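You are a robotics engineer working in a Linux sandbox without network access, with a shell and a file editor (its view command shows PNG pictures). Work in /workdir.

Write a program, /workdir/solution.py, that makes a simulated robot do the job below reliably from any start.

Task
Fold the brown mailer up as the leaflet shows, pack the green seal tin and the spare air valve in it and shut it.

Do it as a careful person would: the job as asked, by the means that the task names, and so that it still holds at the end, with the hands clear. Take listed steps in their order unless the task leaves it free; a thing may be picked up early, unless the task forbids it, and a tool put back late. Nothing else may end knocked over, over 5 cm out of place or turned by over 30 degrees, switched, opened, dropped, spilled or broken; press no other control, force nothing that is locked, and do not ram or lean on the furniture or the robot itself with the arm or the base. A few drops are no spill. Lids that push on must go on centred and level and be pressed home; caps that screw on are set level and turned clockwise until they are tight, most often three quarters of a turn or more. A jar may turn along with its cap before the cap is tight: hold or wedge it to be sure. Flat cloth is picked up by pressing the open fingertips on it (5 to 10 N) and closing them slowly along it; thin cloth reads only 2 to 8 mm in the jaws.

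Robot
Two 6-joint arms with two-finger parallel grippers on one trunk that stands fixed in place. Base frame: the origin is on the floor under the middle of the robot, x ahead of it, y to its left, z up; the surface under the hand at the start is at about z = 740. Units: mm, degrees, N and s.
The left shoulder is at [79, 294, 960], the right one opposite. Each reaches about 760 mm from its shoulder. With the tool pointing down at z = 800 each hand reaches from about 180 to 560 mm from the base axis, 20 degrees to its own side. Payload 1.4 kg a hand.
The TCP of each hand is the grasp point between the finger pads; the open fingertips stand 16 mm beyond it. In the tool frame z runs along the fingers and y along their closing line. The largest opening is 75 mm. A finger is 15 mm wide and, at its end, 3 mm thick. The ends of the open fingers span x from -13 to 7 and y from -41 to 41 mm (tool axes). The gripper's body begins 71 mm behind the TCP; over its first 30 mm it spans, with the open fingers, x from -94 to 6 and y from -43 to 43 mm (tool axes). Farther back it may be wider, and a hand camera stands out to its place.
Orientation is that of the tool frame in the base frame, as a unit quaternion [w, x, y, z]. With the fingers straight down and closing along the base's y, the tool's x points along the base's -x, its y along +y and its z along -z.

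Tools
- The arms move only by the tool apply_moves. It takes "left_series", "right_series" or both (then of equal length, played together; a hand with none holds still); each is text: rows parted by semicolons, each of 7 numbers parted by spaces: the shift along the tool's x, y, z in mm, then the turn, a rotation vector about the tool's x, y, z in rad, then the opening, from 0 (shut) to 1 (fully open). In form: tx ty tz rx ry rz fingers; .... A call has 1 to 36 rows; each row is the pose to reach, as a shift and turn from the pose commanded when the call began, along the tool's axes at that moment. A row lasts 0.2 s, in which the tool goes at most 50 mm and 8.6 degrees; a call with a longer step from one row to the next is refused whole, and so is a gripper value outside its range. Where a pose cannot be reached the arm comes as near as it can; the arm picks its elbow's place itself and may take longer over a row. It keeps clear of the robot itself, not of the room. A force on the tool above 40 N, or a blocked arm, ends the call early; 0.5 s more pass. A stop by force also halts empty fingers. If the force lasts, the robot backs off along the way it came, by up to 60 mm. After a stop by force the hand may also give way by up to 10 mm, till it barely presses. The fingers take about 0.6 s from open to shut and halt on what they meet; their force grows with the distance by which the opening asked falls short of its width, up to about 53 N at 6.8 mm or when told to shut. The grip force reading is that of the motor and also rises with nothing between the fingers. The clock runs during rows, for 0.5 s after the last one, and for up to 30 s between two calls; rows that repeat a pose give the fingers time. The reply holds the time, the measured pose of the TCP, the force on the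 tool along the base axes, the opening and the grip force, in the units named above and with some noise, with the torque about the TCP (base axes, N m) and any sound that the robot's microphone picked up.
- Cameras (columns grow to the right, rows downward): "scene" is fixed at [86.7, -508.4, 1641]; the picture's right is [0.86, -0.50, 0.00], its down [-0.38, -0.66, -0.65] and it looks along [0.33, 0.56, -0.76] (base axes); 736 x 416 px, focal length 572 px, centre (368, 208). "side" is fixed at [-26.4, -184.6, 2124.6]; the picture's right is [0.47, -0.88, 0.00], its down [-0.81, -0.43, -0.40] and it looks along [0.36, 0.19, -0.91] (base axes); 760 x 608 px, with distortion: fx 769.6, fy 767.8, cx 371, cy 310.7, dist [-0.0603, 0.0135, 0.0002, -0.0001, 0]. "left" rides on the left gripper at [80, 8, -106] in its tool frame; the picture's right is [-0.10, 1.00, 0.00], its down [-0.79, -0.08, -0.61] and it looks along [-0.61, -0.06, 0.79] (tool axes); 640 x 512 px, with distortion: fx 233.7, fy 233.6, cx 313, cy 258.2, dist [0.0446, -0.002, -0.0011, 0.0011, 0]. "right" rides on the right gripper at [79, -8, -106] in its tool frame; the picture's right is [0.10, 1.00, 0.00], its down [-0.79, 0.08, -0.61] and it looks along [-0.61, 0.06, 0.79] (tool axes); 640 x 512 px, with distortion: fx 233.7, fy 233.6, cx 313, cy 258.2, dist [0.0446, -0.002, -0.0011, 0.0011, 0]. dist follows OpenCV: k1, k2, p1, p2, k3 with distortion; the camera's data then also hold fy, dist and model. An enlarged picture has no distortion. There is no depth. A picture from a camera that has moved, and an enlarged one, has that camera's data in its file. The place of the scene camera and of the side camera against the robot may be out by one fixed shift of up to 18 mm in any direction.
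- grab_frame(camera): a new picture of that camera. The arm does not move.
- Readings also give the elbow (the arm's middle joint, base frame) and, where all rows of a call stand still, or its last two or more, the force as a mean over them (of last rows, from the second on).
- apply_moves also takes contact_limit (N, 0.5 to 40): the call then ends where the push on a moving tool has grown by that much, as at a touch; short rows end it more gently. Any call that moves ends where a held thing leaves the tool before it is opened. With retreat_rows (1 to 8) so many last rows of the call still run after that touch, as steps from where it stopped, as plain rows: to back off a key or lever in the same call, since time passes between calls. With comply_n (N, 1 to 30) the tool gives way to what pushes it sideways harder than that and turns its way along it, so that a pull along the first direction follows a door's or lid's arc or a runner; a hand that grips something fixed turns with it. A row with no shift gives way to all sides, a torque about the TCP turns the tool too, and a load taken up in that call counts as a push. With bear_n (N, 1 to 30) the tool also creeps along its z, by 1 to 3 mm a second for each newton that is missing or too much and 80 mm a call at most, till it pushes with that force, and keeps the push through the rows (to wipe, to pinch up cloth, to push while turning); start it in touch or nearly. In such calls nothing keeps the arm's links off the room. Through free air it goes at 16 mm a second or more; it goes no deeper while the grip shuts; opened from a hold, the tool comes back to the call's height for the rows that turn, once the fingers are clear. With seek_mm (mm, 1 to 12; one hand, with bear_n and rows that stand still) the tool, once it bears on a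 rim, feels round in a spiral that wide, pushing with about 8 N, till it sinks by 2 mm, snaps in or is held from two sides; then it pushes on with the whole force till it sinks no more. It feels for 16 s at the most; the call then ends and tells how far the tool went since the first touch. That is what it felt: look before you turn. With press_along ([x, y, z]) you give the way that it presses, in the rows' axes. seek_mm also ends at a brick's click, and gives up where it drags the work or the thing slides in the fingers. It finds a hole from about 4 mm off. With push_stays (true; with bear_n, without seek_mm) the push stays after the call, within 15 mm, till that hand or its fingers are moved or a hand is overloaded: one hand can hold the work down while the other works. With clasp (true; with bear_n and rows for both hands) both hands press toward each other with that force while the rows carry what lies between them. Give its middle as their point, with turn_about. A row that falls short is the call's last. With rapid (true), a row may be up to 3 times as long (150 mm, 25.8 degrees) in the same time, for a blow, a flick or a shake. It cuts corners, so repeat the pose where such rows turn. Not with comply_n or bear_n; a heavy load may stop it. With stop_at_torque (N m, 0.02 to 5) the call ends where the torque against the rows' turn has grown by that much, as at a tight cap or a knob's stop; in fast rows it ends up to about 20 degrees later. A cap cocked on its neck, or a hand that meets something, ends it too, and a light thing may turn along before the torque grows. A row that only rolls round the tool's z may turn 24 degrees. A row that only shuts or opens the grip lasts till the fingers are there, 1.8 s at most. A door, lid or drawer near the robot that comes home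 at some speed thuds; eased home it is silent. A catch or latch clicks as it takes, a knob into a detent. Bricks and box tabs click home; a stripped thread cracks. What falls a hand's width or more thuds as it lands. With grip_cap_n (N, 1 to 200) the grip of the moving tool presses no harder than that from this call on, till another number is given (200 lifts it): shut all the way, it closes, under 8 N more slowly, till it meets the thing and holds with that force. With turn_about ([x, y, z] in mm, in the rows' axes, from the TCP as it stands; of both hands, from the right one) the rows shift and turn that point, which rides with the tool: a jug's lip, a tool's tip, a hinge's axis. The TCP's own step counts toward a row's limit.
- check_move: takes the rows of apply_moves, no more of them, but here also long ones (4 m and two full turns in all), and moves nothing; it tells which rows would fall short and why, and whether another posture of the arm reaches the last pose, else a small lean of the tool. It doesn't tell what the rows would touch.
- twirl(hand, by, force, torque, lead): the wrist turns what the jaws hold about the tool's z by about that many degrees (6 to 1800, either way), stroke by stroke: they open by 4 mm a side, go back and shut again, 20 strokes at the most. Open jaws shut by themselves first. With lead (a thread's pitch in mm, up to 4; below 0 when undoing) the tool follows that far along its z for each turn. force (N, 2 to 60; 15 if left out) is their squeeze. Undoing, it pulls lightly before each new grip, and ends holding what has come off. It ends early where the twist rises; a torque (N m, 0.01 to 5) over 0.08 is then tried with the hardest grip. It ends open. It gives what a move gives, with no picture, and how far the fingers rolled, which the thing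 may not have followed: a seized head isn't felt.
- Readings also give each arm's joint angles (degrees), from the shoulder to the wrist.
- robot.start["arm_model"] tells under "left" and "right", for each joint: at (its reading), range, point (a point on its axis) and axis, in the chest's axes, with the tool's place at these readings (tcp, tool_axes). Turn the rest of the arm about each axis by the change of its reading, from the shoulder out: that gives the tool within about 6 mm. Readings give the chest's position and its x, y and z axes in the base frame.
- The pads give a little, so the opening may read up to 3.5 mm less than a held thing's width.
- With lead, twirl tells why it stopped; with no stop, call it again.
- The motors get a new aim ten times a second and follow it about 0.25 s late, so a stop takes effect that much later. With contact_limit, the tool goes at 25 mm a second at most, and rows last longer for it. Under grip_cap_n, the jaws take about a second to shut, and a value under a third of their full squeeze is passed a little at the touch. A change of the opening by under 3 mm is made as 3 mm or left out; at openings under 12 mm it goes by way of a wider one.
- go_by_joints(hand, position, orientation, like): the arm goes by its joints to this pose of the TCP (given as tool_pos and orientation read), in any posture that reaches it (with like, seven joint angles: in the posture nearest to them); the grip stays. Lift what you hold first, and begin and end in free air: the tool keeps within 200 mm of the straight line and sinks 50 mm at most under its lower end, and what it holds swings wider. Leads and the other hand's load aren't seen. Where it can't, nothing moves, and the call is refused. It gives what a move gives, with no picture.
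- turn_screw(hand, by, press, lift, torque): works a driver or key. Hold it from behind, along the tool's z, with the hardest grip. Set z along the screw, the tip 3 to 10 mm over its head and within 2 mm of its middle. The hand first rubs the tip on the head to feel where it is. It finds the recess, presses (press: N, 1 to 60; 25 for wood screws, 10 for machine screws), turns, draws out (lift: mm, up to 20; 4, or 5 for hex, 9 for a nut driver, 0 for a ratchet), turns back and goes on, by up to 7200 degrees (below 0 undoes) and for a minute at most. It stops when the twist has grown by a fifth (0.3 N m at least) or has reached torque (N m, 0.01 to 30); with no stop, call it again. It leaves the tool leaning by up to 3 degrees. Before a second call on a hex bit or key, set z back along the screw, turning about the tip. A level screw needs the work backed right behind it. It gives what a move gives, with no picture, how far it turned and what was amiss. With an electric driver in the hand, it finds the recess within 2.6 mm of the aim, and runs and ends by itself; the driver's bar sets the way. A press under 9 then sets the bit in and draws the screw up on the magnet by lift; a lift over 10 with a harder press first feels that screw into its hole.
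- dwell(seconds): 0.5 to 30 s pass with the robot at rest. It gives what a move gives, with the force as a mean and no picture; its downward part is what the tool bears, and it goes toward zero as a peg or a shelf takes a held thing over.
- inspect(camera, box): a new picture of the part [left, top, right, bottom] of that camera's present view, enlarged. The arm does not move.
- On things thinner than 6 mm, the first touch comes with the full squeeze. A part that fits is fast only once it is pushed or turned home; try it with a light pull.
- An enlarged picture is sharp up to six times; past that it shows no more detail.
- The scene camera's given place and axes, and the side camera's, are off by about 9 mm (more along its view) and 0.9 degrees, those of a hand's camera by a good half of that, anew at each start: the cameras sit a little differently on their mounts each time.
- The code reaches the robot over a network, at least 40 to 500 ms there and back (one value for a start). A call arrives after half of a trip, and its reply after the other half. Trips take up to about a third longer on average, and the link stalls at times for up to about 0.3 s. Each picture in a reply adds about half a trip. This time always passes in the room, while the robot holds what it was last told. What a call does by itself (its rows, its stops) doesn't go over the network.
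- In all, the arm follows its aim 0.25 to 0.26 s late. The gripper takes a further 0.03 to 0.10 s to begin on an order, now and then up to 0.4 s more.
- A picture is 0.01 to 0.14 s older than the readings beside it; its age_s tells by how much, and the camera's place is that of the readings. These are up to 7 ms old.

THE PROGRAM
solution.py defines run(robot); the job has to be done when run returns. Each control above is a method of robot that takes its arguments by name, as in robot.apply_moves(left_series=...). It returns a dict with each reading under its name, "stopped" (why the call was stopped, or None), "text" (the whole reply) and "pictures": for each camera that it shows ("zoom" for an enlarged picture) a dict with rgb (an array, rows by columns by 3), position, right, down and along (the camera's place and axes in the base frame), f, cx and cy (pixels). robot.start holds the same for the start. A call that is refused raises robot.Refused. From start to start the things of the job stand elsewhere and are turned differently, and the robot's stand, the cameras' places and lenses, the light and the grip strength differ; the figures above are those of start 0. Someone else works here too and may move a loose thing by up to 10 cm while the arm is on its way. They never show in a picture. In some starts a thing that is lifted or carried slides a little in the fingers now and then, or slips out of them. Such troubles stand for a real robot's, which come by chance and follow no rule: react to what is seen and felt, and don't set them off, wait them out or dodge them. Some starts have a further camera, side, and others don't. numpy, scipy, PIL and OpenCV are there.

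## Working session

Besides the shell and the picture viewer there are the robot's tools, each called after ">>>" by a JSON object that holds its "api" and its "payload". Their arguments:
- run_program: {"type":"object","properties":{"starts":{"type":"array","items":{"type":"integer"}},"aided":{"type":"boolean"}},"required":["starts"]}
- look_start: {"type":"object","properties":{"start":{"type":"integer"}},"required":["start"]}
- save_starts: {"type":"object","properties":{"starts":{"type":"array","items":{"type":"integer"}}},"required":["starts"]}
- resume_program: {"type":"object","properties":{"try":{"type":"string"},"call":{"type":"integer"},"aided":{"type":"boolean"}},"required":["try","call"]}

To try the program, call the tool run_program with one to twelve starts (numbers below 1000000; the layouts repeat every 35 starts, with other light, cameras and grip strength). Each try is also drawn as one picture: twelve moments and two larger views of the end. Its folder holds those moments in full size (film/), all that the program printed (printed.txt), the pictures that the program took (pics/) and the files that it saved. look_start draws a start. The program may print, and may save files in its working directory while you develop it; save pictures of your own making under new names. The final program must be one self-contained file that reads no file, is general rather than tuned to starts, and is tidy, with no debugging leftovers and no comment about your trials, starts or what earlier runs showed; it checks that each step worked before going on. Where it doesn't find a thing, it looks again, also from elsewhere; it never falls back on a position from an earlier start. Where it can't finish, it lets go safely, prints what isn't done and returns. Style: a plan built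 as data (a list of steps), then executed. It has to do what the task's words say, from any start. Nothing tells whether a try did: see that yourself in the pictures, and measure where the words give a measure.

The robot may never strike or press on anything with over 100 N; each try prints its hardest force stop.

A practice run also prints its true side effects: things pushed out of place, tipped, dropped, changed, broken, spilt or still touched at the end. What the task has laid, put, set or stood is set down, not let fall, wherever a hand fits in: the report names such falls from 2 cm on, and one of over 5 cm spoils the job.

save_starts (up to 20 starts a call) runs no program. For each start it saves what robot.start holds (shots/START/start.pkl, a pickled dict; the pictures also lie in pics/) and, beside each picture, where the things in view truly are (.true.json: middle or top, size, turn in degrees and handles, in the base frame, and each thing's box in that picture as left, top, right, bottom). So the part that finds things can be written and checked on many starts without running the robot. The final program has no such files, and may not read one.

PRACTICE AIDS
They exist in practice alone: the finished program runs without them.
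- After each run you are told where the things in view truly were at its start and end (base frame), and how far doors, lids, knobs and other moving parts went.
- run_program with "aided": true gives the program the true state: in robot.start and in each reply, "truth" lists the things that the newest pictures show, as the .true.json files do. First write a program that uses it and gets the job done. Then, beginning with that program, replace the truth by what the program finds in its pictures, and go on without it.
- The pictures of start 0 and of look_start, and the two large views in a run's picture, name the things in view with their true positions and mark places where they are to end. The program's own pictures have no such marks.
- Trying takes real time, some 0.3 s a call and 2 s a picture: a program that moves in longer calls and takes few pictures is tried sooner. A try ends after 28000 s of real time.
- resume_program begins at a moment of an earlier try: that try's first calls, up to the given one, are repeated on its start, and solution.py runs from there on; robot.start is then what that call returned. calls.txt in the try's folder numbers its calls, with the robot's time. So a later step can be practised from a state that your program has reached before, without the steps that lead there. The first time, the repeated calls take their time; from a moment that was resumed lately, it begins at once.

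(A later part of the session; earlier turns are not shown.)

```bash
cd /workdir; sed -n 310,596p lib/h_job.py
```

```text
                self.body.settle(hand)
                self.move({hand: at(8)}, step=8)
                self.move({hand: at(8, 0)}, hold=3, grip_cap_n=25)
                self.require_held(name)
                self.move({hand: at(40)}, step=15)
                self.carried = hand
                return grasp[1]
        raise Failed(f"the {name} can't be taken")

    def require_held(self, name):
        low, high = GRIP_WIDTH[name]
        require(low < self.body.gap(CARRIER[name]) < high, f"the {name} is not in the jaws")

    def ferry(self, name, goal):
        """Carries the held thing to this pose; the hand turns on the way, or where it has more room."""
        hand, start = CARRIER[name], self.body.aimed(CARRIER[name])

        def tightness(way):
            poses = [self.body.arms[hand].true_pose(q) for q, *_ in self.body.rows({hand: way}, 30, False)[hand]]
            return sum(max(0, 20 - self.room.clearance(hand, Pose(p + R @ TIP, R))) ** 2 for p, R in poses)

        spots = start.tip, start.tip + 80 * X_AXIS, vec(*self.parking(name), start.tip[2])
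        ways = [[goal]] + [[Pose(spot, start.R), Pose(spot, goal.R), goal] for spot in spots]
        self.move({hand: min(ways, key=tightness)}, step=20)
        self.seen[name].insert(0, self.body.pose(hand).tip[:2])
        require(np.linalg.norm(self.body.lag(hand)) < 25, f"the {name} can't be carried there")

    def set_down(self, name, pose):
        """Lowers the held thing from a little above this pose till it stands, and opens."""
        hand = CARRIER[name]
        self.require_held(name)
        self.move({hand: [pose.moved(3 * UP), pose.moved(push=(0, 0, -1.5))]}, step=8, hold=1)
        self.move({hand: pose.moved(gap=self.body.gap(hand) + 9)}, hold=2, grip_cap_n=FULL_GRIP)
        self.carried = None

    def lane(self):
        """The limits to the right and left of what the mailer and the low hands sweep over."""
        y = {name: place[1] for name, place in self.stations.items()}
        return (min(y[LEFT] - 270, y[RIGHT] - 380, y["blank"] - 340, self.pivot()[1] - BLANK_RADIUS - 50),
                max(y[RIGHT] + 270, y[LEFT] + 370))

    def in_the_way(self, place):
        """Whether the mailer would meet a thing here while it is slid, turned and folded."""
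        m, (right, left) = self.mailer, self.lane()
        rim, way = m.outline()[0][:, :2], (self.pivot() - m.point(BLANK_MIDDLE))[:2]
        now, *later = (np.linalg.norm(rim + part * way - place, axis=1).min() for part in np.linspace(0, 1, 12))
        return right < place[1] < left or now < 32 or min(later) < min(now, 53)

    def parking(self, name, lean=PACKING_LEAN):
        """A free place beside the lane from which the thing can be packed."""
        hand = CARRIER[name]
        limit = self.lane()[hand == LEFT]
        spots = [vec(max(self.room.edge + 70, x), limit - SIDE[hand] * y) for y in range(25, 275, 25) for x in (390, 355, 320)]

        def merit(spot):
            spare = min(self.room.clearance(hand, pointing(vec(*spot, TABLE + height), 180, each))
                        for height in (8, 60) for each in (lean, PACKING_LEAN))
            return min(spare, 35) - 100 * self.in_the_way(spot + (0, 15 * SIDE[hand]))

        return max(spots, key=merit)

    def clear(self, name):
        """Puts a thing aside, unless it lies out of the way and within reach."""
        hand = CARRIER[name]
        centre, yaw = self.find(name)
        if self.in_the_way(centre) or self.best_grasp(name, centre, yaw, [PACKING_LEAN]) is None:
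            lean = self.pick(name, range(-14, 50, 10))
            spot = self.parking(name, lean)
            pose = pointing(vec(*spot, TABLE + 8) + GRIP_OFFSET[name] * level(180), 180, lean)
            self.ferry(name, pose.moved(32 * UP))
            self.set_down(name, pose)
            self.move({hand: pose.moved(70 * UP)}, step=20)
            self.seen[name] = [spot]
            require(not self.in_the_way(self.find(name)[0]), f"the {name} is still in the way")
        self.watch(hand)

    def look_into_box(self, name):
        """The outline of a thing that lies in the box, in the mailer's frame; None if it isn't there."""
        hand, m = CARRIER[name], self.mailer
        self.move({hand: [over_box(m, hand, 60, -60, 135, 0), over_box(m, hand, -20, -18, 125, 0)]}, step=30, swing=True)
        found = find_thing(self.eyes.look(hand), name)
        self.move({hand: over_box(m, hand, 40, -50, 135, 0)}, step=30)
        if found and found.whole and (abs(m.local(vec(*found.centre, TABLE))) < (85, 50, 1)).all():
            return m.local(np.c_[found.outline, np.full(len(found.outline), TABLE)])

    def put_in(self, name, x):
        hand, m = CARRIER[name], self.mailer
        self.watch(hand)
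        self.pick(name, [PACKING_LEAN])

        def at(y, height, aside=0):
            return packer(m, hand, x + aside, y, height)

        beside = max((-30, -15, 0, 15, 30), key=lambda y: min(self.room.clearance(hand, at(y, 40, 160)), 30))
        self.ferry(name, at(beside, 40, 160))
        self.locate()
        self.require_held(name)
        self.move({hand: [at(beside, 90, 140), at(-25, 90), at(-10, 84), at(-7, 30)]}, step=20)
        self.body.settle(hand)
        self.set_down(name, at(-7, 11))
        self.move({hand: [at(-10, 50), at(-45, 120)]}, step=15)

    def pack(self, name, x):
        """Lays a thing in the box, and sees that it leaves room for the tuck flap."""
        hand, m = CARRIER[name], self.mailer
        self.bring("wings")
        if self.look_into_box(name) is None:
            self.put_in(name, x)
        for _ in range(3):
            outline = self.look_into_box(name)
            require(outline is not None, f"the {name} is not in the box")
            (x, y, _), short = outline.mean(0), -37 - outline[:, 1].min()
            if short < 5:
                return self.watch(hand)
            stroke = [(max(y, -24) + way, height, press)
                      for way, height, press in ((0, 80, 0), (0, 26, 0), (0, 21, 4), (short, 21, 4), (short, 80, 0))]
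            self.move({hand: [over_box(m, hand, SIDE[hand] * x, y, height, 0, press) for y, height, press in stroke]}, step=10)
        raise Failed(f"the {name} lies too near the front wall")

    # ---- folding

    def pivot(self):
        """Where the blank's middle can lie while it turns clear of the leaflet."""
        middle = Mailer(self.stations["blank"]).point(BLANK_MIDDLE)
        while self.room.leaflet_gap(middle[None])[0] < BLANK_RADIUS + 15:
            middle[1] -= 10
        return middle

    def slider(self, hand, start, end):
        """The most upright fingers that reach both ends of a stroke; None if none do."""
        toward = heading(self.body.arms[hand].shoulder - (start + end) / 2)
        for lean in (0, 4, 8, 12, 16):
            axes = frame(-level(toward) * sin(lean) - UP * cos(lean), level(180 + 10 * SIDE[hand]))
            if all(self.room.clearance(hand, Pose(point + height * UP, axes)) > 10 for point in (start, end) for height in (0, 30)):
                return axes

    def stroke_blank(self, shift, angle):
        """Presses both fingertips on the blank and slides it; where only one reaches, that one draws it along."""
        middle, parts = self.mailer.point(BLANK_MIDDLE), np.linspace(0, 1, 9)
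        tracks = {hand: [middle + part * shift + 95 * level((part - 0.5) * angle - 90 * SIDE[hand]) for part in parts]
                  for hand in HANDS}
        axes = {hand: self.slider(hand, track[0], track[-1]) for hand, track in tracks.items()}
        if any(each is None for each in axes.values()):
            track = [middle + 80 * unit(shift) + part * shift for part in parts]
            hand = LEFT if track[4][1] > 0 else RIGHT
            tracks, axes = {hand: track}, {hand: self.slider(hand, track[0], track[-1])}
            require(axes[hand] is not None, "the blank is out of reach")

        def at(hand, point, height, push=(0, 0, 0)):
            return Pose(point + height * UP, axes[hand], 0, push=push)

        self.move({hand: at(hand, track[0], 30) for hand, track in tracks.items()}, step=35, swing=True)
        self.move({hand: at(hand, track[0], 14) for hand, track in tracks.items()}, step=10)
        self.body.settle(*tracks)
        depth = dict.fromkeys(tracks, 4)
        for _ in range(4):
            self.move({hand: at(hand, track[0], depth[hand], -8 * UP) for hand, track in tracks.items()}, step=7)
            light = [hand for hand in tracks if self.body.force(hand)[2] < 11]
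            if not light:
                break
            depth.update({hand: depth[hand] - 2 for hand in light})
        self.move({hand: [at(hand, b, depth[hand], 6 * unit(b - a) - 8 * UP) for a, b in zip(track, track[1:])]
                   + [at(hand, track[-1], 4, -4 * UP)] for hand, track in tracks.items()}, step=7)
        self.move({hand: at(hand, track[-1], 35) for hand, track in tracks.items()}, step=15)

    def turn_blank(self):
        """Slides and turns the blank till it lies before the robot with its lid to the right."""
        m, goal, share = self.mailer, Mailer(self.stations["blank"]), 0.55
        self.find_blank()
        for _ in range(20):
            rest = wrap(goal.place[2] - m.place[2])
            shift = (self.pivot() if abs(rest) > 25 else goal.point(BLANK_MIDDLE)) - m.point(BLANK_MIDDLE)
            if np.linalg.norm(shift) < 20 and abs(rest) < 6 and m.outline()[0][:, 0].min() > STAND_FRONT + 5:
                return
            if shift[1] < -60:
                shift[0] = min(shift[0], 0)
            distance, yaw = np.linalg.norm(shift), m.place[2]
            angle = np.clip(rest / share, -66, 66) if distance < 60 else 0
            self.stroke_blank(shift * min(1.2, 130 / distance), angle)
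            self.find_blank()
            if abs(angle) > 15:
                share = np.clip(wrap(m.place[2] - yaw) / angle, 0.25, 0.9)
        raise Failed("the blank does not follow the fingers")

    def raise_back(self):
        """Pins the back wall and turns the rest of the blank up about its crease."""
        m, body = self.mailer, self.body
        m.tipped = True
        self.watch(*HANDS)
        self.locate("back")
        self.move({LEFT: lifter(m, -119, 60 + 165 * sin(m.angles["back"])), RIGHT: back_pin(m, 50)}, step=40, swing=True)
        self.move({RIGHT: [back_pin(m, 14), back_pin(m, 3, 4)]}, step=6)
        self.move({RIGHT: back_pin(m, 3, 19)}, step=3)
        for force in (12, 12, 14, 10, 14, 12, 12):
            self.locate("back", doubt=2)
            if m.angles["back"] < 3.5:
                self.pry_front_edge(force)
            elif self.scoop_front_edge():
                break
        else:
            raise Failed("the blank's front edge does not come up")

        def sweep(angle, force=3):
            return lifter_on_arc(m, angle, np.interp(angle, (90, 135), (85, 66)),
                                 np.interp(angle, (60, 90, 135), (52, 35, 12)), along=force, lean=15)

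        self.move({LEFT: [lifter_on_arc(m, 45, 105, 55, along=2, lean=15), lifter_on_arc(m, 65, 88, 52, along=2, lean=15)]}, step=12)
        self.move({LEFT: [sweep(angle) for angle in np.linspace(90, 133, 4)]}, step=15)
        body.wait(3)
        self.move({LEFT: [sweep(angle, 0) for angle in np.linspace(130, 70, 4)] + [lifter(m, -100, 120, 20)]}, step=20)
        pin = back_pin(m, 3)
        self.move({RIGHT: [pin, pin.moved(3 * UP - 12 * pin.R[:, 2], 12), pin.moved(8 * UP - 30 * pin.R[:, 2], 20)]}, step=6)
        self.move({LEFT: lifter(m, -180, 150, 10), RIGHT: back_pin(m, 130, y=150, lean=25)}, step=25)
        m.angles["back"] = 78
        self.watch(*HANDS)
        self.locate("back")
        require(m.angles["back"] > 55, "the base does not stay up")

    def pry_front_edge(self, force):
        """Lifts the front edge by the friction of a pad that pushes against it, so that it stays off the table."""
        m = self.mailer

        def flat(y, height, inward=0, press=0):
            return lifter(m, y, height, 8, inward, press, gap=70)

        def lifted(angle, push, radius=164.3):
            return lifter_on_arc(m, angle, radius, 8 + 0.8 * angle, push, floor=self.floor, gap=70)

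        self.move({LEFT: [flat(-124, 25), flat(-124, 10)]}, step=10)
        self.body.settle(LEFT)
        free = self.body.force(LEFT)[2]
        for height in (-2, -4, -6, -8, -10):
            self.move({LEFT: flat(-124, height, press=2)}, step=6)
            if self.body.force(LEFT)[2] > free + 4:
                break
        self.floor = m.local(self.body.pose(LEFT).tip)[2]
        self.move({LEFT: [flat(-113, self.floor - 2, 3, 4), flat(-113, self.floor - 3, force, 7), lifted(2, force)]}, step=3)
        self.move({LEFT: [lifted(angle, force) for angle in (8, 15, 22, 29, 36)]}, step=6)
        self.move({LEFT: [lifted(26, 6), lifted(16, 3), lifted(12, 0, 182)]}, step=10)

    def scoop_front_edge(self):
        """Slips a slanting fingertip under the raised edge and lifts it; tells whether the blank came along."""
        m, floor = self.mailer, self.floor + 5
        under = self.floor + np.clip(164 * sin(m.angles["back"]) - 8, 5, 11)

        def lifted(angle, radius, pitch, radial=0, along=0):
            return lifter_on_arc(m, angle, radius, pitch, radial, along, pitch - 55 if pitch > 55 else 0, floor)

        self.move({LEFT: lifter(m, -140, 30, 30)}, step=15, hold=2)
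        self.move({LEFT: [lifter(m, -130, under + 8, 45), lifter(m, -122, under, 45)]}, step=8)
        self.move({LEFT: [lifter(m, -104, under, 45, 3), lifted(8, 154, 55, 3),
                          lifted(20, 150, 65, 2, 1), lifted(34, 138, 65, 1, 2)]}, step=6)
        if self.likeliest("back", 3, 11, 22, 35) == 35:
            return True
        self.move({LEFT: lifted(25, 190, 45)}, step=15)
        return False

    def raise_front(self):
        """Takes the front wall, brings the base down under it and creases it."""
        m, hand = self.mailer, RIGHT
        self.watch(*HANDS)
        self.locate("back")

        def grip(angle, tipped=0, **more):
            return front_grip(m, hand, angle, tipped=tipped, **more)

        tipped = m.angles["back"]
        self.move({hand: grip(tipped, tipped, gap=50, up=100)}, step=25, swing=True)
        self.move({hand: grip(tipped, tipped, gap=50)}, step=20)
        self.body.settle(hand)
        self.move({hand: grip(tipped, tipped, gap=0)}, hold=3, grip_cap_n=FULL_GRIP)
        require(1 < self.body.gap(hand) < 5, "the front wall is not in the jaws")
        self.move({hand: [grip(90 - 4 * part, tipped * part) for part in np.linspace(1, 0, 7)[1:]]}, step=15)
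        m.tipped = False
        self.move({hand: [grip(angle, press=4) for angle in (100, 112, 124, 136, 147)]}, step=10)
        self.body.wait(8)
        self.move({hand: [grip(angle, press=2) for angle in (130, 115, 100)] + [grip(HELD_FRONT, press=6)]}, step=15)
        m.angles.update(front=HELD_FRONT, back=62)
        self.locate("back")
        self.attach(hand)
        self.carry(LEFT, 30)

    def fold_ears(self, hand):
        m = self.mailer
        self.present(hand)

        def front(angle, radius=37, height=36, force=0):
```

```bash
cd /workdir; cat lib/f_poses.py; cat lib/d_mailer.py
```

```text
# ---------------------------------------------------------------- poses of the hands
# Those that take a hand are written for the right one and mirrored for the left.

X_AXIS = vec(1, 0, 0)
PACKING_LEAN = 30


def pointing(point, camera, lean, gap=None, push=(0, 0, 0)):
    """Fingers down, leaning toward the camera, which stands at this heading from them."""
    side = level(camera)
    return Pose(point, frame(-side * sin(lean) - UP * cos(lean), side), gap, push=push)


def lookout(hand, m):
    """Open fingers that point at the mailer from the hand's own side."""
    s, (x, y) = SIDE[hand], np.clip(m.place[:2], (410, -240), (460, 60))
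    aside = 170 + 35 * max(0, s * cos(m.place[2]))
    return Pose(vec(x - 95, y - aside * s, TABLE + 150), frame((0.35, 0.55 * s, -0.75), (-0.5, -0.8 * s, 0)), 75)


def calibration_tour(hand, x, y):
    s = -SIDE[hand]
    for ahead, aside, height, yaw, inward, forward in (
            (0, 20, 110, 0, 0, 0), (0, 40, 50, -45, 0, 0), (-20, 40, 50, 0, 35, 0), (0, 20, 50, 90, 30, 0),
            (0, 40, 50, 60, 0, 0), (20, 40, 50, 0, -5, 35), (-60, 70, 50, 20, -15, -5), (-30, 90, 60, -10, 50, 10)):
        axes = about(X_AXIS, -s * inward) @ about((0, 1, 0), -forward) @ about(UP, -s * yaw) @ np.diag([-1.0, 1, -1])
        yield Pose(vec(np.clip(x, 350, 410) + ahead, s * (aside + max(s * y, -20)), TABLE + height), axes, 75)


def back_pin(m, height, press=0, y=92, lean=52):
    """A shut fingertip that pins the back wall to the table."""
    return m.tool(RIGHT, (15, y, height), (-0.25, -sin(lean), -cos(lean)), X_AXIS, 0, (0, -press / 8, -press), vec(-1, 3, 16))


def lifter(m, y, height, pitch=-3, inward=0, press=0, lean=0, gap=0):
    """A fingertip at the blank's front edge: of shut jaws the inner one's back, of open jaws the outer one's pad."""
    along = (-sin(lean), sin(pitch) * cos(lean), -cos(pitch) * cos(lean))
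    return m.tool(RIGHT, (25, y, height), along, X_AXIS, gap, (0, inward, -press), vec(-1, gap / 2 or -3, 16))


def lifter_on_arc(m, angle, radius=164.3, pitch=-3, radial=0, along=0, lean=0, floor=-2, gap=0):
    """The same fingertip on its way round the back crease."""
    return lifter(m, BACK_CREASE[1] - radius * cos(angle), floor + radius * sin(angle), pitch,
                  radial * cos(angle) + along * sin(angle), radial * sin(angle) - along * cos(angle), lean, gap)


def front_grip(m, hand, angle, gap=None, press=0, up=33, tipped=0):
    """Jaws on the front wall, which stands at this angle to the table."""
    x, lean = 40, 24
    rise = vec(0, -cos(angle), sin(angle))
    foot = BACK_CREASE + vec(x, -103 * cos(tipped), 103 * sin(tipped))
    return m.tool(hand, foot + up * rise, -rise * cos(lean) - X_AXIS * sin(lean), X_AXIS, gap, (0, 0, -press))


def leaning(m, hand, point, outward, forward, camera, gap=0, push=(0, 0, 0)):
    along = (-np.tan(np.radians(outward)), np.tan(np.radians(forward)), -1)
    return m.tool(hand, point, along, level(camera), gap, push)


def ear_pusher(m, hand, end, angle, forward, camera, radius, height, force=0):
    """A shut fingertip behind the front (end -1) or back (end 1) ear, folded so far."""
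    point = (90 + radius * cos(angle) + 8 * sin(angle), end * (51.5 - radius * sin(angle) + 8 * cos(angle)), height)
    return leaning(m, hand, point, 48, forward, camera, push=force * vec(-sin(angle), -end * cos(angle), 0))


def straddle(m, hand, x, height, outward=0, gap=0, push=(0, 0, 0), forward=30, y=-16):
    """Jaws across a side wall, placed by the inner fingertip."""
    pose = leaning(m, hand, (x, y, height), outward, forward, -90, gap, push)
    across = pose.R[:, 1] * np.sign(pose.R[:, 1] @ m.axes[:, 0] * SIDE[hand])
    return pose.moved(across * gap / 2, push=pose.push)


def side_raiser(m, hand, angle, outward, gap, force=1.5):
    """The inner fingertip under the side flap, raised so far."""
    radius = np.interp(angle, (10, 50), (108, 92))
    x, height = 93.3 + radius * cos(angle) + 4 * sin(angle), 1.5 + radius * sin(angle) - 4 * cos(angle)
    return straddle(m, hand, x, height, outward, gap, force * vec(-sin(angle), 0, cos(angle)))


def side_roller(m, hand, angle, outward, gap, radius, force=3, press=0):
    """The inner fingertip on the inner wall, rolled so far over the outer one."""
    centre = vec(np.interp(angle, (0, 180), (93.3, 86.6)), np.interp(angle, (0, 90, 180), (63, 66, 63)))
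    x, height = centre + radius * vec(-sin(angle), cos(angle)) + 2.5 * vec(cos(angle), sin(angle))
    return straddle(m, hand, x, height, outward, gap, -force * vec(cos(angle), 0, sin(angle)) - press * UP)


def side_retaker(m, hand, angle, radius, outward, gap):
    """Wide jaws round a rolled side that has sprung open; the outer fingertip is under its outer wall, raised so far."""
    x, height = 93.3 + radius * cos(angle) + 4 * sin(angle), 1.5 + radius * sin(angle) - 4 * cos(angle)
    return straddle(m, hand, x - gap * cos(outward), height + gap * sin(outward), outward, gap)


def side_grip(m, hand, height, gap=0, press=0, forward=32, y=-16):
    """Jaws centred on a standing side wall."""
    return straddle(m, hand, 90 - gap / 2, height, 0, gap, (0, 0, -press), forward, y)


def ear_grip(m, hand, y, height, gap=0, press=0, back=90):
    """Jaws across the ears; they turn with the back wall, which stands at this angle."""
    pose = straddle(m, hand, 90 - gap / 2, height, 0, gap, forward=44, y=y)
    return pose.turned(m.point(BACK_CREASE), about(m.axes[:, 0], back - 90), gap, (0, 0, -press))


def packer(m, hand, x, y, height):
    """Jaws that carry a thing over or into the box."""
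    return m.tool(hand, (x, y, height), (0, sin(PACKING_LEAN), -cos(PACKING_LEAN)), (0, -1, 0))


def over_box(m, hand, x, y, height, gap, press=0):
    """Nearly upright fingers over or in the open box; the camera looks down into it."""
    return m.tool(hand, (x, y, height), (-sin(12), sin(11), -1), X_AXIS, gap, (0, 0, -press))


def lid_grip(m, hand, flap, up, x, lean, gap=None, press=0):
    """Jaws on the tuck flap, folded so far, over the upright lid; below the crease they hold the lid too."""
    rise = vec(0, -sin(flap), cos(flap))
    return m.tool(hand, LID_CREASE + vec(x, 0, 99.5) + up * rise, -rise * cos(lean) - X_AXIS * sin(lean), X_AXIS, gap, (0, 0, -press))


def wing_pusher(m, hand, angle, radius=32, behind=7, up=62, force=0):
    """A shut fingertip behind a wing of the upright lid, folded so far."""
    point = LID_CREASE + vec(82 + radius * cos(angle) + behind * sin(angle), behind * cos(angle) - radius * sin(angle), up)
    return m.tool(hand, point, (-sin(58), 0, -cos(58)), (0, -0.3, 1), 0, force * vec(-sin(angle), -cos(angle), 0))


def roof_grip(m, hand, lid, flap, gap=None, above=0, press=0):
    """Upright jaws over the flap's crease, the front fingertip on the flap and the other on the lid."""
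    tip = LID_CREASE + 99.5 * vec(0, -sin(lid), cos(lid)) + 38 * vec(0, -sin(lid + flap), cos(lid + flap))
    tip = tip + (2 + above) * vec(0, cos(lid + flap), sin(lid + flap))
    if gap is None:
        gap = ((LID_CREASE - tip) @ vec(0, cos(lid), sin(lid)) + BOARD / 2) / cos(lid)
    return m.tool(hand, tip + vec(5, gap / 2, 0), (-sin(32), 0, -cos(32)), X_AXIS, gap, (0, 0, -press), vec(6, 0, 16))


def lid_pusher(m, hand, lid, tilt, gap, press):
    """The rear one of these fingertips on the lid, shut so far; the jaws tilt toward the front."""
    point = LID_CREASE + 76 * vec(0, -sin(lid), cos(lid)) + vec(5, 0, BOARD / 2)
    along = about(X_AXIS, tilt) @ (-sin(32), 0, -cos(32))
    return m.tool(hand, point, along, X_AXIS, gap, (0, 0, -press), vec(6, -SIDE[hand] * gap / 2, 16))


# ---------------------------------------------------------------- the mailer
# Its frame: origin on the table under the middle of the base, x to its right, y toward the lid.

BOARD, LID_SHUT = 3.0, 86
BACK_CREASE, FRONT_CREASE, LID_CREASE = vec(0, 51.5, 1.5), vec(0, -51.5, 1.5), vec(0, 51.5, 62.5)
BLANK_MIDDLE, BLANK_RADIUS = vec(0, 35, 0), 240.0
CAMERA_SPREAD = vec(0.8, 0.8, 0.8, 0.25, 0.25, 0.25)


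def blank_panels():
    """Name -> (parent, point on the crease, axis of folding up, outline in the flat blank)."""
    def both(half):
        return half + [(-x, y) for x, y in half[::-1]]

    panels = {
        "base": (None, (0, 51.5), (-1, 0), both([(93.3, -51.5), (93.3, 51.5)])),
        "front": ("base", (0, -51.5), (-1, 0), both([(4, -103), (9, -107), (10.7, -112.8), (91, -112.8), (91, -51.5)])),
        "back": ("base", (0, 51.5), (1, 0), both([(91, 51.5), (91, 113.4)])),
        "lid": ("back", (0, 112.5), (1, 0), both([(83, 112.5), (83, 213.6)])),
        "flap": ("lid", (0, 212), (1, 0), both([(77.8, 212), (77.8, 249), (75.3, 258.6), (67.8, 265.8), (58, 268.4)])),
    }
    ear = [(90, 55.2), (134.5, 55.2), (138, 58.7), (138, 95.2), (113.6, 109.3), (90, 110.8)]
    wing = [(82, 116.5), (91.5, 117.6), (101, 120.7), (110, 127.4), (121, 139.3), (134.6, 158.8), (134.6, 188.5), (82, 207.3)]
    for hand, s in SIDE.items():
        for name, parent, hinge, outline in (
                ("front ear", "front", 90, [(x, -y) for x, y in ear]),
                ("back ear", "back", 90, ear),
                ("wing", "lid", 82, wing),
                ("outer", "base", 93.3, [(93.3, -53.2), (155, -53.2), (155, 53.2), (93.3, 53.2)]),
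                ("top", hand + " outer", 154.4, [(154.4, -48.8), (161.1, -48.8), (161.1, 48.8), (154.4, 48.8)]),
                ("inner", hand + " top", 161.1, [(161.1, -48.6), (221, -46.1), (221, 46.1), (161.1, 48.6)])):
            panels[f"{hand} {name}"] = parent, (s * hinge, 0), (0, -s), [(s * x, y) for x, y in outline]
    return panels


def panel_rim(outline, step=5.0):
    """Rows of point and tangent round both faces of a panel."""
    corners = np.c_[vec(*outline), np.zeros(len(outline))]
    rows = [np.r_[a + f * (b - a), unit(b - a)] for a, b in zip(corners, np.roll(corners, -1, 0))
            for f in np.linspace(0, 1, max(1, int(np.linalg.norm(b - a) / step)), endpoint=False)]
    return np.array([rows + vec(0, 0, z, 0, 0, 0) for z in (-BOARD / 2, BOARD / 2)])


PANELS = blank_panels()
RIMS = {name: panel_rim(panel[3]) for name, panel in PANELS.items()}


class Mailer:
    """Where the mailer lies and how far each crease is folded. While tipped, it lies on its back wall."""

    def __init__(self, place, angles=None, tipped=False):
        self.place, self.tipped = vec(*place), tipped
        self.angles = {**dict.fromkeys(PANELS, 0.0), **(angles or {})}

    def changed(self, values, names=()):
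        return Mailer(values[:3], {**self.angles, **dict(zip(names, values[3:]))}, self.tipped)

    @property
    def axes(self):
        return about(UP, self.place[2])

    def point(self, local):
        return vec(*self.place[:2], TABLE) + self.axes @ local

    def local(self, point):
        return (point - self.point((0, 0, 0))) @ self.axes

    def tool(self, hand, point, along, camera, gap=None, push=(0, 0, 0), of=TIP):
        """A tool pose from the fingertip's place, the fingers' direction and the camera's side; mirrored for the left."""
        mirror = vec(SIDE[hand], 1, 1)
        axes = self.axes @ frame(mirror * along, mirror * camera)
        return Pose(self.point(mirror * point), axes, gap, of, self.axes @ (mirror * push))

    def rims(self):
        """For each panel, the points and tangents round its faces in the base frame."""
        frames, rims = {None: (self.axes, self.point((0, 0, BOARD / 2)))}, []
        angles = {**self.angles, "base": self.angles["back"] * self.tipped}
        for name, (parent, hinge, axis, _) in PANELS.items():
            (R, p), hinge, fold = frames[parent], vec(*hinge, 0), about((*axis, 0), angles[name])
            R, p = frames[name] = R @ fold, p + R @ (hinge - fold @ hinge)
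            rims.append(np.concatenate([p + RIMS[name][..., :3] @ R.T, RIMS[name][..., 3:] @ R.T], -1))
        return rims

    def outline(self):
        rows = np.concatenate([rim.reshape(-1, 6) for rim in self.rims()])
        return rows[:, :3], rows[:, 3:]

    def silhouette(self, shape, project):
        mask, rims = np.zeros(shape, np.uint8), self.rims()
        pixels = np.int32(np.round(8 * project(np.concatenate([rim.reshape(-1, 6)[:, :3] for rim in rims]))))
        for faces in np.split(pixels, np.cumsum([2 * rim.shape[1] for rim in rims])[:-1]):
            cv2.fillConvexPoly(mask, cv2.convexHull(faces), 1, shift=3)
        return mask

    def agreement(self, views):
        return sum(float((view.evidence * self.silhouette(view.card.shape, view.project)).sum()) for view in views)


def match_blank(evidence, yaws):
    """The flat blank that best explains a map of the table, and which share of it is seen."""
    half, best = int((BLANK_RADIUS + 90) / CELL), (-np.inf, None)
    padded = np.pad(np.float32(evidence), half)
    for yaw in yaws:
        inside = Mailer((0, 0, yaw)).silhouette((2 * half + 1,) * 2, lambda points: points[:, :2] / CELL + half)
        template = np.float32(2.0 * inside - cv2.dilate(inside, np.ones((21, 21))))
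        _, score, _, (column, row) = cv2.minMaxLoc(cv2.matchTemplate(padded, template, cv2.TM_CCORR))
        if score / inside.sum() > best[0]:
            best = score / inside.sum(), Mailer((MAP_X[column], MAP_Y[row], wrap(yaw)))
    return best[1], best[0]


def find_edges(view, mailer, place, reach):
    """Which outline points lie on the silhouette, with their outward normals and where the picture has them."""
    uv, normals = view.normals(*mailer.outline(), place)
    mask = mailer.silhouette(view.card.shape, lambda points: view.project(points, place))
    index, uv, normals = np.tile(np.arange(len(uv)), 2), np.r_[uv, uv], np.r_[normals, -normals]
    free = (sample(mask, uv + 1.8 * normals) < 0.1) & (sample(mask, uv + 5 * normals) < 0.1)
    index, uv, normals = index[free], uv[free], normals[free]
    offsets = np.arange(-reach - 3, reach + 3.1, 0.5)
    spots = uv[:, None] + normals[:, None] * offsets[:, None]
    warmth, tint, light = (sample(image, spots) for image in (view.warmth, view.tint, view.light))
    background = (tint[:, 12:] < -0.06) | ((tint[:, 12:] < 0.05) & (light[:, 12:] > 110))
    contrast = (warmth[:, 5:-7] - warmth[:, 7:-5]) * (tint[:, 2:-10] > 0.07) * background
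    shift, found = peaks(contrast * np.exp(-(offsets[6:-6] / reach) ** 2 / 2), offsets[6:-6], 4)
    return index[found], normals[found], (uv + normals * shift[:, None])[found]


def fit_camera(view, mailer):
    """The camera's true place against the mailer, with its information; None where the edges don't fit."""
    change, points = np.zeros(6), mailer.outline()[0]
    for reach in (22, 13, 7, 4, 3):
        index, normals, seen = find_edges(view, mailer, displaced(view.place, change), reach)
        if len(index) < 60:
            return None

        def residuals(x):
            return ((view.project(points[index], displaced(view.place, x)) - seen) * normals).sum(1)

        change, information = refine(residuals, change, 0, vec(30, 30, 30, 10, 10, 10), reach / 6)
    return (displaced(view.place, change), information) if np.median(abs(residuals(change))) < 0.5 else None


def search_mailer(views, guess, loose):
    """A rough fit of a mailer that may lie far from the guess."""
    random, spread = np.random.default_rng(0), np.r_[60, 60, 20, np.full(len(loose), 30)]
    best = [np.r_[guess.place, [guess.angles[name] for name in loose]]]
    for scale in (1, 0.6, 0.35, 0.2):
        trials = [x + scale * spread * random.normal(size=len(x)) for x in best for _ in range(300 // len(best))]
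        best = sorted(best + trials, key=lambda x: -guess.changed(x, loose).agreement(views))[:6]
    return guess.changed(best[0], loose)


def fit_mailer(views, guess, loose, doubt):
    """The mailer as the pictures show it, and its misfit. The loose creases may be far from the guess, the others a little."""
    names = [*loose, *(name for name, angle in guess.angles.items() if angle and name not in loose)]
    x = np.r_[guess.place, [guess.angles[name] for name in names]]
    spread = np.r_[doubt, doubt, doubt / 2, np.full(len(loose), 30), np.full(len(names) - len(loose), 4)]
    start, most = x.copy(), [LID_SHUT if name == "lid" else np.inf for name in ("x", "y", "yaw", *names)]
    for scale in (0.5, 0.25, 0.1):
        for i in range(3 + len(loose)):
            trials = [np.minimum(x + step * scale * spread[i] * np.eye(len(x))[i], most) for step in (0, -1, 1, -2, 2, -3, 3, -4, 4)]
            x = max(trials, key=lambda y: guess.changed(y, names).agreement(views) - 15 * np.sum(((y - start) / spread) ** 2))
    count = len(x)
    start, x = (np.r_[y, np.zeros(6 * len(views))] for y in (start, x))
    spread = np.concatenate([spread] + [view.doubt * CAMERA_SPREAD for view in views])
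    for reach in (10, 6, 4, 3):
        def places(y):
            return [displaced(view.place, change) for view, change in zip(views, y[count:].reshape(-1, 6))]

        edges = [find_edges(view, guess.changed(x, names), place, reach) for view, place in zip(views, places(x))]

        def residuals(y):
            points = guess.changed(y, names).outline()[0]
            return np.concatenate([((view.project(points[index], place) - seen) * normals).sum(1) / 3
                                   for view, place, (index, normals, seen) in zip(views, places(y), edges)])

        if sum(len(index) for index, _, _ in edges) < 50:
            break
        x, _ = refine(residuals, x, start, spread, reach / 6, 2)
    fitted = guess.changed(x, names)
    misfit = outline_misfit(views, places(x), fitted)
    fitted.angles = {name: (fitted if name in (*loose, "back") else guess).angles[name] for name in PANELS}
    return fitted, misfit


def outline_misfit(views, places, mailer):
    """Along the mailer's outline, the share of spots with table just inside it or card just outside."""
    wrong, right = 5, 0
    for view, place in zip(views, places):
        mask = mailer.silhouette(view.card.shape, lambda points: view.project(points, place))
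        inside, outside = (cv2.distanceTransform(each, cv2.DIST_L2, 3) for each in (mask, 1 - mask))
        inside, outside = (inside > 3) & (inside < 8), (outside > 2) & (outside < 7)
        wrong += view.table[inside].sum() + view.card[outside].sum()
        right += view.card[inside].sum() + view.table[outside].sum()
    return wrong / (right + wrong)
```

```bash
cd /workdir; ls runs/154_start79; wc -l runs/154_start79/calls.txt; tail -40 runs/154_start79/calls.txt | cut -c1-260; cat runs/154_start79/printed.txt; ls runs/154_start79/pics | tail -12; cat lib/dev.py | head -130; cat mk.py
```

```text
calls.txt
film
film.png
pics
printed.txt
solution.py
305 runs/154_start79/calls.txt
266 493.3 s apply_moves
267 493.6 s grab_frame
268 494.1 s grab_frame
269 497.6 s apply_moves
270 499.6 s apply_moves
271 501.1 s apply_moves
272 502.1 s apply_moves
273 503.1 s apply_moves
274 504.1 s apply_moves
275 505.8 s apply_moves
276 506.8 s apply_moves
277 508.6 s apply_moves
278 510.2 s apply_moves
279 513.1 s apply_moves
280 513.4 s grab_frame
281 513.9 s grab_frame
282 517.6 s apply_moves
283 518.8 s apply_moves
284 520.5 s apply_moves
285 521.5 s apply_moves
286 522.5 s apply_moves
287 523.5 s apply_moves
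288 525.4 s apply_moves
289 527.2 s apply_moves
290 528.8 s apply_moves
291 532.1 s apply_moves
292 535.5 s apply_moves
293 535.8 s grab_frame
294 536.2 s grab_frame
295 540.0 s apply_moves
296 541.3 s apply_moves
297 542.9 s apply_moves
298 544.4 s apply_moves
299 546.4 s apply_moves
300 547.4 s apply_moves
301 549.0 s apply_moves
302 551.1 s apply_moves
303 552.3 s apply_moves
304 553.9 s apply_moves
305 555.8 s apply_moves
make room: the valve: the valve is not in the jaws
lock the right side: the inner wall does not come up to the outer one
Not done: lock the right side; roll the left side in; lock the left side; pack the valve; pack the tin; fold the right wing; fold the left wing; fold the tuck flap; tuck the flap in; press the lid home
307_left.json
307_left.png
308_right.json
308_right.png
321_left.json
321_left.png
322_right.json
322_right.png
335_left.json
335_left.png
336_right.json
336_right.png


# ---------------------------------------------------------------- development only
import pickle, base64, inspect, time, traceback
np.set_printoptions(precision=1, suppress=True, linewidth=200)
TN = {'front wall': 'front', 'back wall': 'back', 'tuck flap': 'flap', 'green seal tin': 'tin', 'spare air valve': 'valve'}
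def short(n):
    n = n.replace('brown mailer ', '')
    return TN.get(n, n.replace(' wall top', ' top').replace(' lid wing', ' wing').replace(' wall', ''))
def abbr(n): return ''.join(w[0] for w in n.split()).upper() if ' ' in n else n
class Spy:
    """wraps the robot: counts calls, keeps the truth, says when rows fall short"""
    def __init__(s, robot, calls=0):
        s.r = robot; s.start = robot.start; s.Refused = robot.Refused; s.truth = {}; s.when = {}; s.calls = calls; s.grabs = 0; s.clock = 0; s.keep(robot.start)
    def keep(s, r):
        for t in r.get('truth') or []: s.truth[short(t['name'])] = t; s.when[short(t['name'])] = s.calls
        s.clock = r.get('clock', s.clock)
        return r
    def __getattr__(s, name):
        def call(**kw):
            s.calls += 1; s.grabs += name == 'grab_frame'
            r = s.keep(getattr(s.r, name)(**kw))
            if r.get('stopped'): log('   STOP', caller(), r['stopped'][:110])
            if name == 'apply_moves' and 'short' in r['text']: log('   SHORT', caller(), [l for l in r['text'].split('\n') if 'short' in l][0][:160])
            for l in r.get('text', '').split('\n'):
                if 'heard' in l.lower(): log('   HEAR', caller(), l[:100])
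            return r
        return call
    def fresh(s, n): return s.when.get(n, -99) >= s.calls - 2
    def angles(s): return {n: t['now'] for n, t in s.truth.items() if n in PANELS and s.fresh(n)}
    def place(s, tipped):
        if tipped:
            t = s.truth['back']; yaw = heading(t['axis']); return vec(*(vec(*t['pivot']) - 51.5 * level(yaw + 90))[:2], yaw)
        t = s.truth['brown mailer']; return vec(*t['centre'][:2], t['yaw'])
SPY = None; LOG = []; RECORDS = []
def log(*a):
    LOG.append(f'{SPY.calls:4d} {SPY.clock:4.0f} ' + ' '.join(str(x) for x in a)); open('log.txt', 'w').write('\n'.join(LOG) + '\n')
def caller():
    f = inspect.currentframe().f_back
    while f:
        if isinstance(f.f_locals.get('self'), Job) and f.f_code.co_name not in ('locate', 'watch'): return f'{f.f_code.co_name}:{f.f_lineno}'
        f = f.f_back
_rows = Body.rows
def rows_checked(self, paths, step, swing):
    rows = _rows(self, paths, step, swing)
    for h, row in rows.items():
        Q = np.array([q for q, *_ in row]); sl = np.minimum(Q - JOINT_LOW, JOINT_HIGH - Q)
        if sl.min() < 0: log('   LIMIT', caller(), h, 'joint', sl.min(0).argmin() + 1, Q[sl.min(1).argmin()])
    return rows
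Body.rows = rows_checked
_look = Eyes.look
def look_noted(self, hand):
    v = _look(self, hand); v.call, v.hand = SPY.grabs, hand; return v
Eyes.look = look_noted
_fit = fit_mailer
def fit_mailer(views, guess, loose, *more):
    rec = dict(where=caller(), views=[(v.call, v.hand, v.place, v.q, v.doubt) for v in views], guess=flat(guess), loose=loose, more=more, holder=JOB.holder)
    import copy; rec = copy.deepcopy(rec); RECORDS.append(rec)
    if SPY.truth: rec.update(place=SPY.place(guess.tipped), angles=SPY.angles(), tilt=SPY.truth['brown mailer']['tilt'], z=SPY.truth['brown mailer']['centre'][2])
    pickle.dump(RECORDS, open('locates.pkl', 'wb'))
    m, mis = _fit(views, guess, loose, *more)
    if not SPY.truth:
        log(' loc', rec['where'], m.place.round().astype(int), ' '.join(f'{abbr(n)}={m.angles[n]:.0f}' for n in loose), f'mis {mis:.2f}', 'BAD' if mis > 0.07 else ''); return m, mis
    d = m.place - rec['place']; d[2] = wrap(d[2]); A = rec['angles']
    if 'gauge' not in JOB.__dict__ and mis < 0.04: JOB.gauge = d.copy()
    d = d - JOB.__dict__.get('gauge', 0)
    bad = np.linalg.norm(d[:2]) > 7 or abs(d[2]) > 3 or any(abs(m.angles[n] - A[n]) > 7 for n in loose if n in A) or mis > 0.07
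    log(' loc', rec['where'], rec['place'].round().astype(int), 'err', d.round().astype(int), ' '.join(f'{abbr(n)}={a:.0f}' + (f'({m.angles[n] - a:+.0f})' if n in loose else '') for n, a in A.items() if n in loose or n in ("front",) and a > 5 or abs(a - m.angles[n]) > 3 + 7 * (n[-3:] in ('top', 'ner'))),
        f'tilt {rec["tilt"]}' if rec['tilt'] > 2 and not guess.tipped else '', f'mis {mis:.2f}', 'BAD' if bad else '')
    return m, mis
_find = Job.find
def find_noted(self, name):
    r = _find(self, name)
    if name in SPY.truth: t = SPY.truth[name]; log(' find', name, t['centre'][:2], 'err', r[0] - t['centre'][:2], f"{wrap(2 * (r[1] - t['yaw'])) / 2:.0f}" if name == VALVE else '')
    else: log(' find', name, r[0], round(r[1]))
    return r
Job.find = find_noted
def flat(o):
    if isinstance(o, (Job, Body, Arm, Eyes, Mailer, Pose, Room)): return ('obj', type(o).__name__, {k: flat(v) for k, v in o.__dict__.items() if k not in ('robot', 'move') and not (k == 'arms' and isinstance(o, Room)) and not (k == 'body' and isinstance(o, Eyes))})
    if isinstance(o, dict): return {k: flat(v) for k, v in o.items() if k not in ('pictures', 'truth')}
    return o
def unflat(o):
    if isinstance(o, tuple) and len(o) == 3 and isinstance(o[0], str) and o[0] == 'obj':
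        c = globals()[o[1]]; x = c.__new__(c); x.__dict__.update({k: unflat(v) for k, v in o[2].items()}); return x
    if isinstance(o, dict): return {k: unflat(v) for k, v in o.items()}
    return o
def checkpoint(name):
    pickle.dump((SPY.calls, flat(JOB)), open(f'ck_{name}.pkl', 'wb'))
def begin(robot):
    global SPY, JOB
    if STATE:
        calls, state = min((pickle.loads(base64.b64decode(s)) for s in STATE), key=lambda s: sum(np.abs(vec(*s[1][2]['body'][2]['reply'][h + '_tool_pos']) - robot.start[h + '_tool_pos']).sum() for h in HANDS) + abs(s[1][2]['body'][2]['reply']['clock'] - robot.start['clock'])); SPY = Spy(robot, calls); JOB = unflat(state)
        for o, fresh in ((JOB, Job(SPY)),):
            for k, v in fresh.__dict__.items(): o.__dict__.setdefault(k, v)
            for h in HANDS:
                for k, v in fresh.body.arms[h].__dict__.items(): o.body.arms[h].__dict__.setdefault(k, v)
            for k, v in fresh.body.__dict__.items(): o.body.__dict__.setdefault(k, v)
        JOB.body.robot = SPY; JOB.eyes.body = JOB.body; JOB.move = JOB.body.move
        if JOB.room: JOB.room.arms = JOB.body.arms; JOB.stations = {n: JOB.room.station(n) for n in STATIONS}
    else:
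        SPY = Spy(robot); JOB = Job(SPY)
    return JOB
TRACE = set()
_move = Body.move
def move_traced(self, paths, *a, **k):
    _move(self, paths, *a, **k); c = caller()
    if c and c.split(':')[0] in TRACE and inspect.currentframe().f_back.f_code.co_name != 'settle':
        if TRACE_PIC: SPY.grab_frame(camera=TRACE_PIC)
        st(c, *TRACE_NAMES)
Body.move = move_traced; TRACE_PIC = None; TRACE_NAMES = ()
_print = print
def print(*a):
    _print(*a); log('PRINT', *a)
def run(robot):
    job = begin(robot)
    for number, step in list(enumerate(PLAN))[FIRST:LAST]:
        checkpoint(number); log(f'== {number} {step.name}')
        try: ok = carry_out(step, job, robot.Refused)
        except Exception: print(traceback.format_exc()[-700:]); return
        if not ok: print('NOT DONE', number, step.name); return
        if number == 0: log(' miss', job.eyes.miss, 'room', job.room.edge, job.room.corner, heading(job.room.leaflet_axes[:, 1]) - 90, [p.round().astype(int).tolist() for p in job.stations.values()], 'blank', job.mailer.place, SPY.place(False) if SPY.truth else '', job.seen, [SPY.truth.get('leaflet', {}).get(k) for k in ('centre', 'yaw')])
    checkpoint(min(LAST, len(PLAN))); print('DONE', f'{SPY.clock:.0f}s')
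def st(tag, *names, pic=None):
    b, m = JOB.body, JOB.mailer
    if pic: SPY.grab_frame(camera=pic)
    F = lambda h: (vec(*b.reply[h + '_wrist_force']) @ m.axes).round().astype(int)
    log(f'   {tag}:', *[f"{h[0]} {m.local(b.pose(h).tip).round().astype(int)} F{F(h)} g{b.gap(h):.0f}" for h in HANDS], *[f"{abbr(n)}={SPY.truth[n]['now']:.0f}" for n in names if n in SPY.truth],
        *([m.local(vec(*SPY.truth['brown mailer']['centre'])).round(), f"{wrap(SPY.truth['brown mailer']['yaw'] - m.place[2]):.0f} tilt {SPY.truth['brown mailer']['tilt']}"] if pic else []))
SIDEN = lambda h: (h + ' outer', h + ' top', h + ' inner', h + ' front ear', h + ' back ear', 'front', 'back')
# usage: mk.py [final] [first=N last=N crutch=N ck=RUN,RUN name=CK extra=file]
import sys,base64,glob,pickle
o=dict(a.split('=') if '=' in a else (a,1) for a in sys.argv[1:])
src=''.join(open(f).read() for f in sorted(glob.glob('/workdir/lib/[a-z]_*.py')))
if 'final' not in o:
    src+=open('/workdir/lib/dev.py').read()
    first=o.get('first','0'); states=[]
    for ck in (o['ck'].split(',') if 'ck' in o else []):
        for f in sorted(glob.glob(f"/workdir/runs/{ck}/ck_{o.get('name',first)}.pkl") or glob.glob(f"/workdir/runs/{ck}_*/ck_{o.get('name',first)}.pkl")):
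            raw=open(f,'rb').read(); states.append(base64.b64encode(raw)); print('resume',f.split('/')[-2],'call',pickle.loads(raw)[0])
    src+=f"FIRST,LAST,CRUTCH={first},{o.get('last',99)},{o.get('crutch',0)}\nSTATE={states!r}\n"
    for f in (o['extra'].split(',') if 'extra' in o else []): src+=open(f).read()
open('/workdir/solution.py','w').write(src); compile(src,'solution.py','exec')
```

```bash
cd /workdir; ls runs/154_start79/film; python3 -c "
from PIL import Image
d='runs/154_start79/pics/'
ims=[Image.open(d+n+'.png').convert('RGB') for n in ('321_left','322_right','335_left','336_right')]
W=Image.new('RGB',(1280,1024))
for i,im in enumerate(ims): W.paste(im,(640*(i%2),512*(i//2)))
W.save('v/s.png')
"; grep -n "raise_side\|roll_side" runs/155_start79/log.txt | head -30
```

```text
00_0s.png
01_27s.png
02_59s.png
03_89s.png
04_115s.png
05_143s.png
06_182s.png
07_227s.png
08_290s.png
09_364s.png
10_451s.png
11_556s.png
43: 257  481  loc roll_side:1702 [415   1 -89] err [-2  2  0] RFE=97 front=86  mis 0.05 
61: 291  537  loc roll_side:1702 [ 414 -134  -88] err [-3  0 -1] LFE=92 front=88 LO=83  mis 0.00 
```

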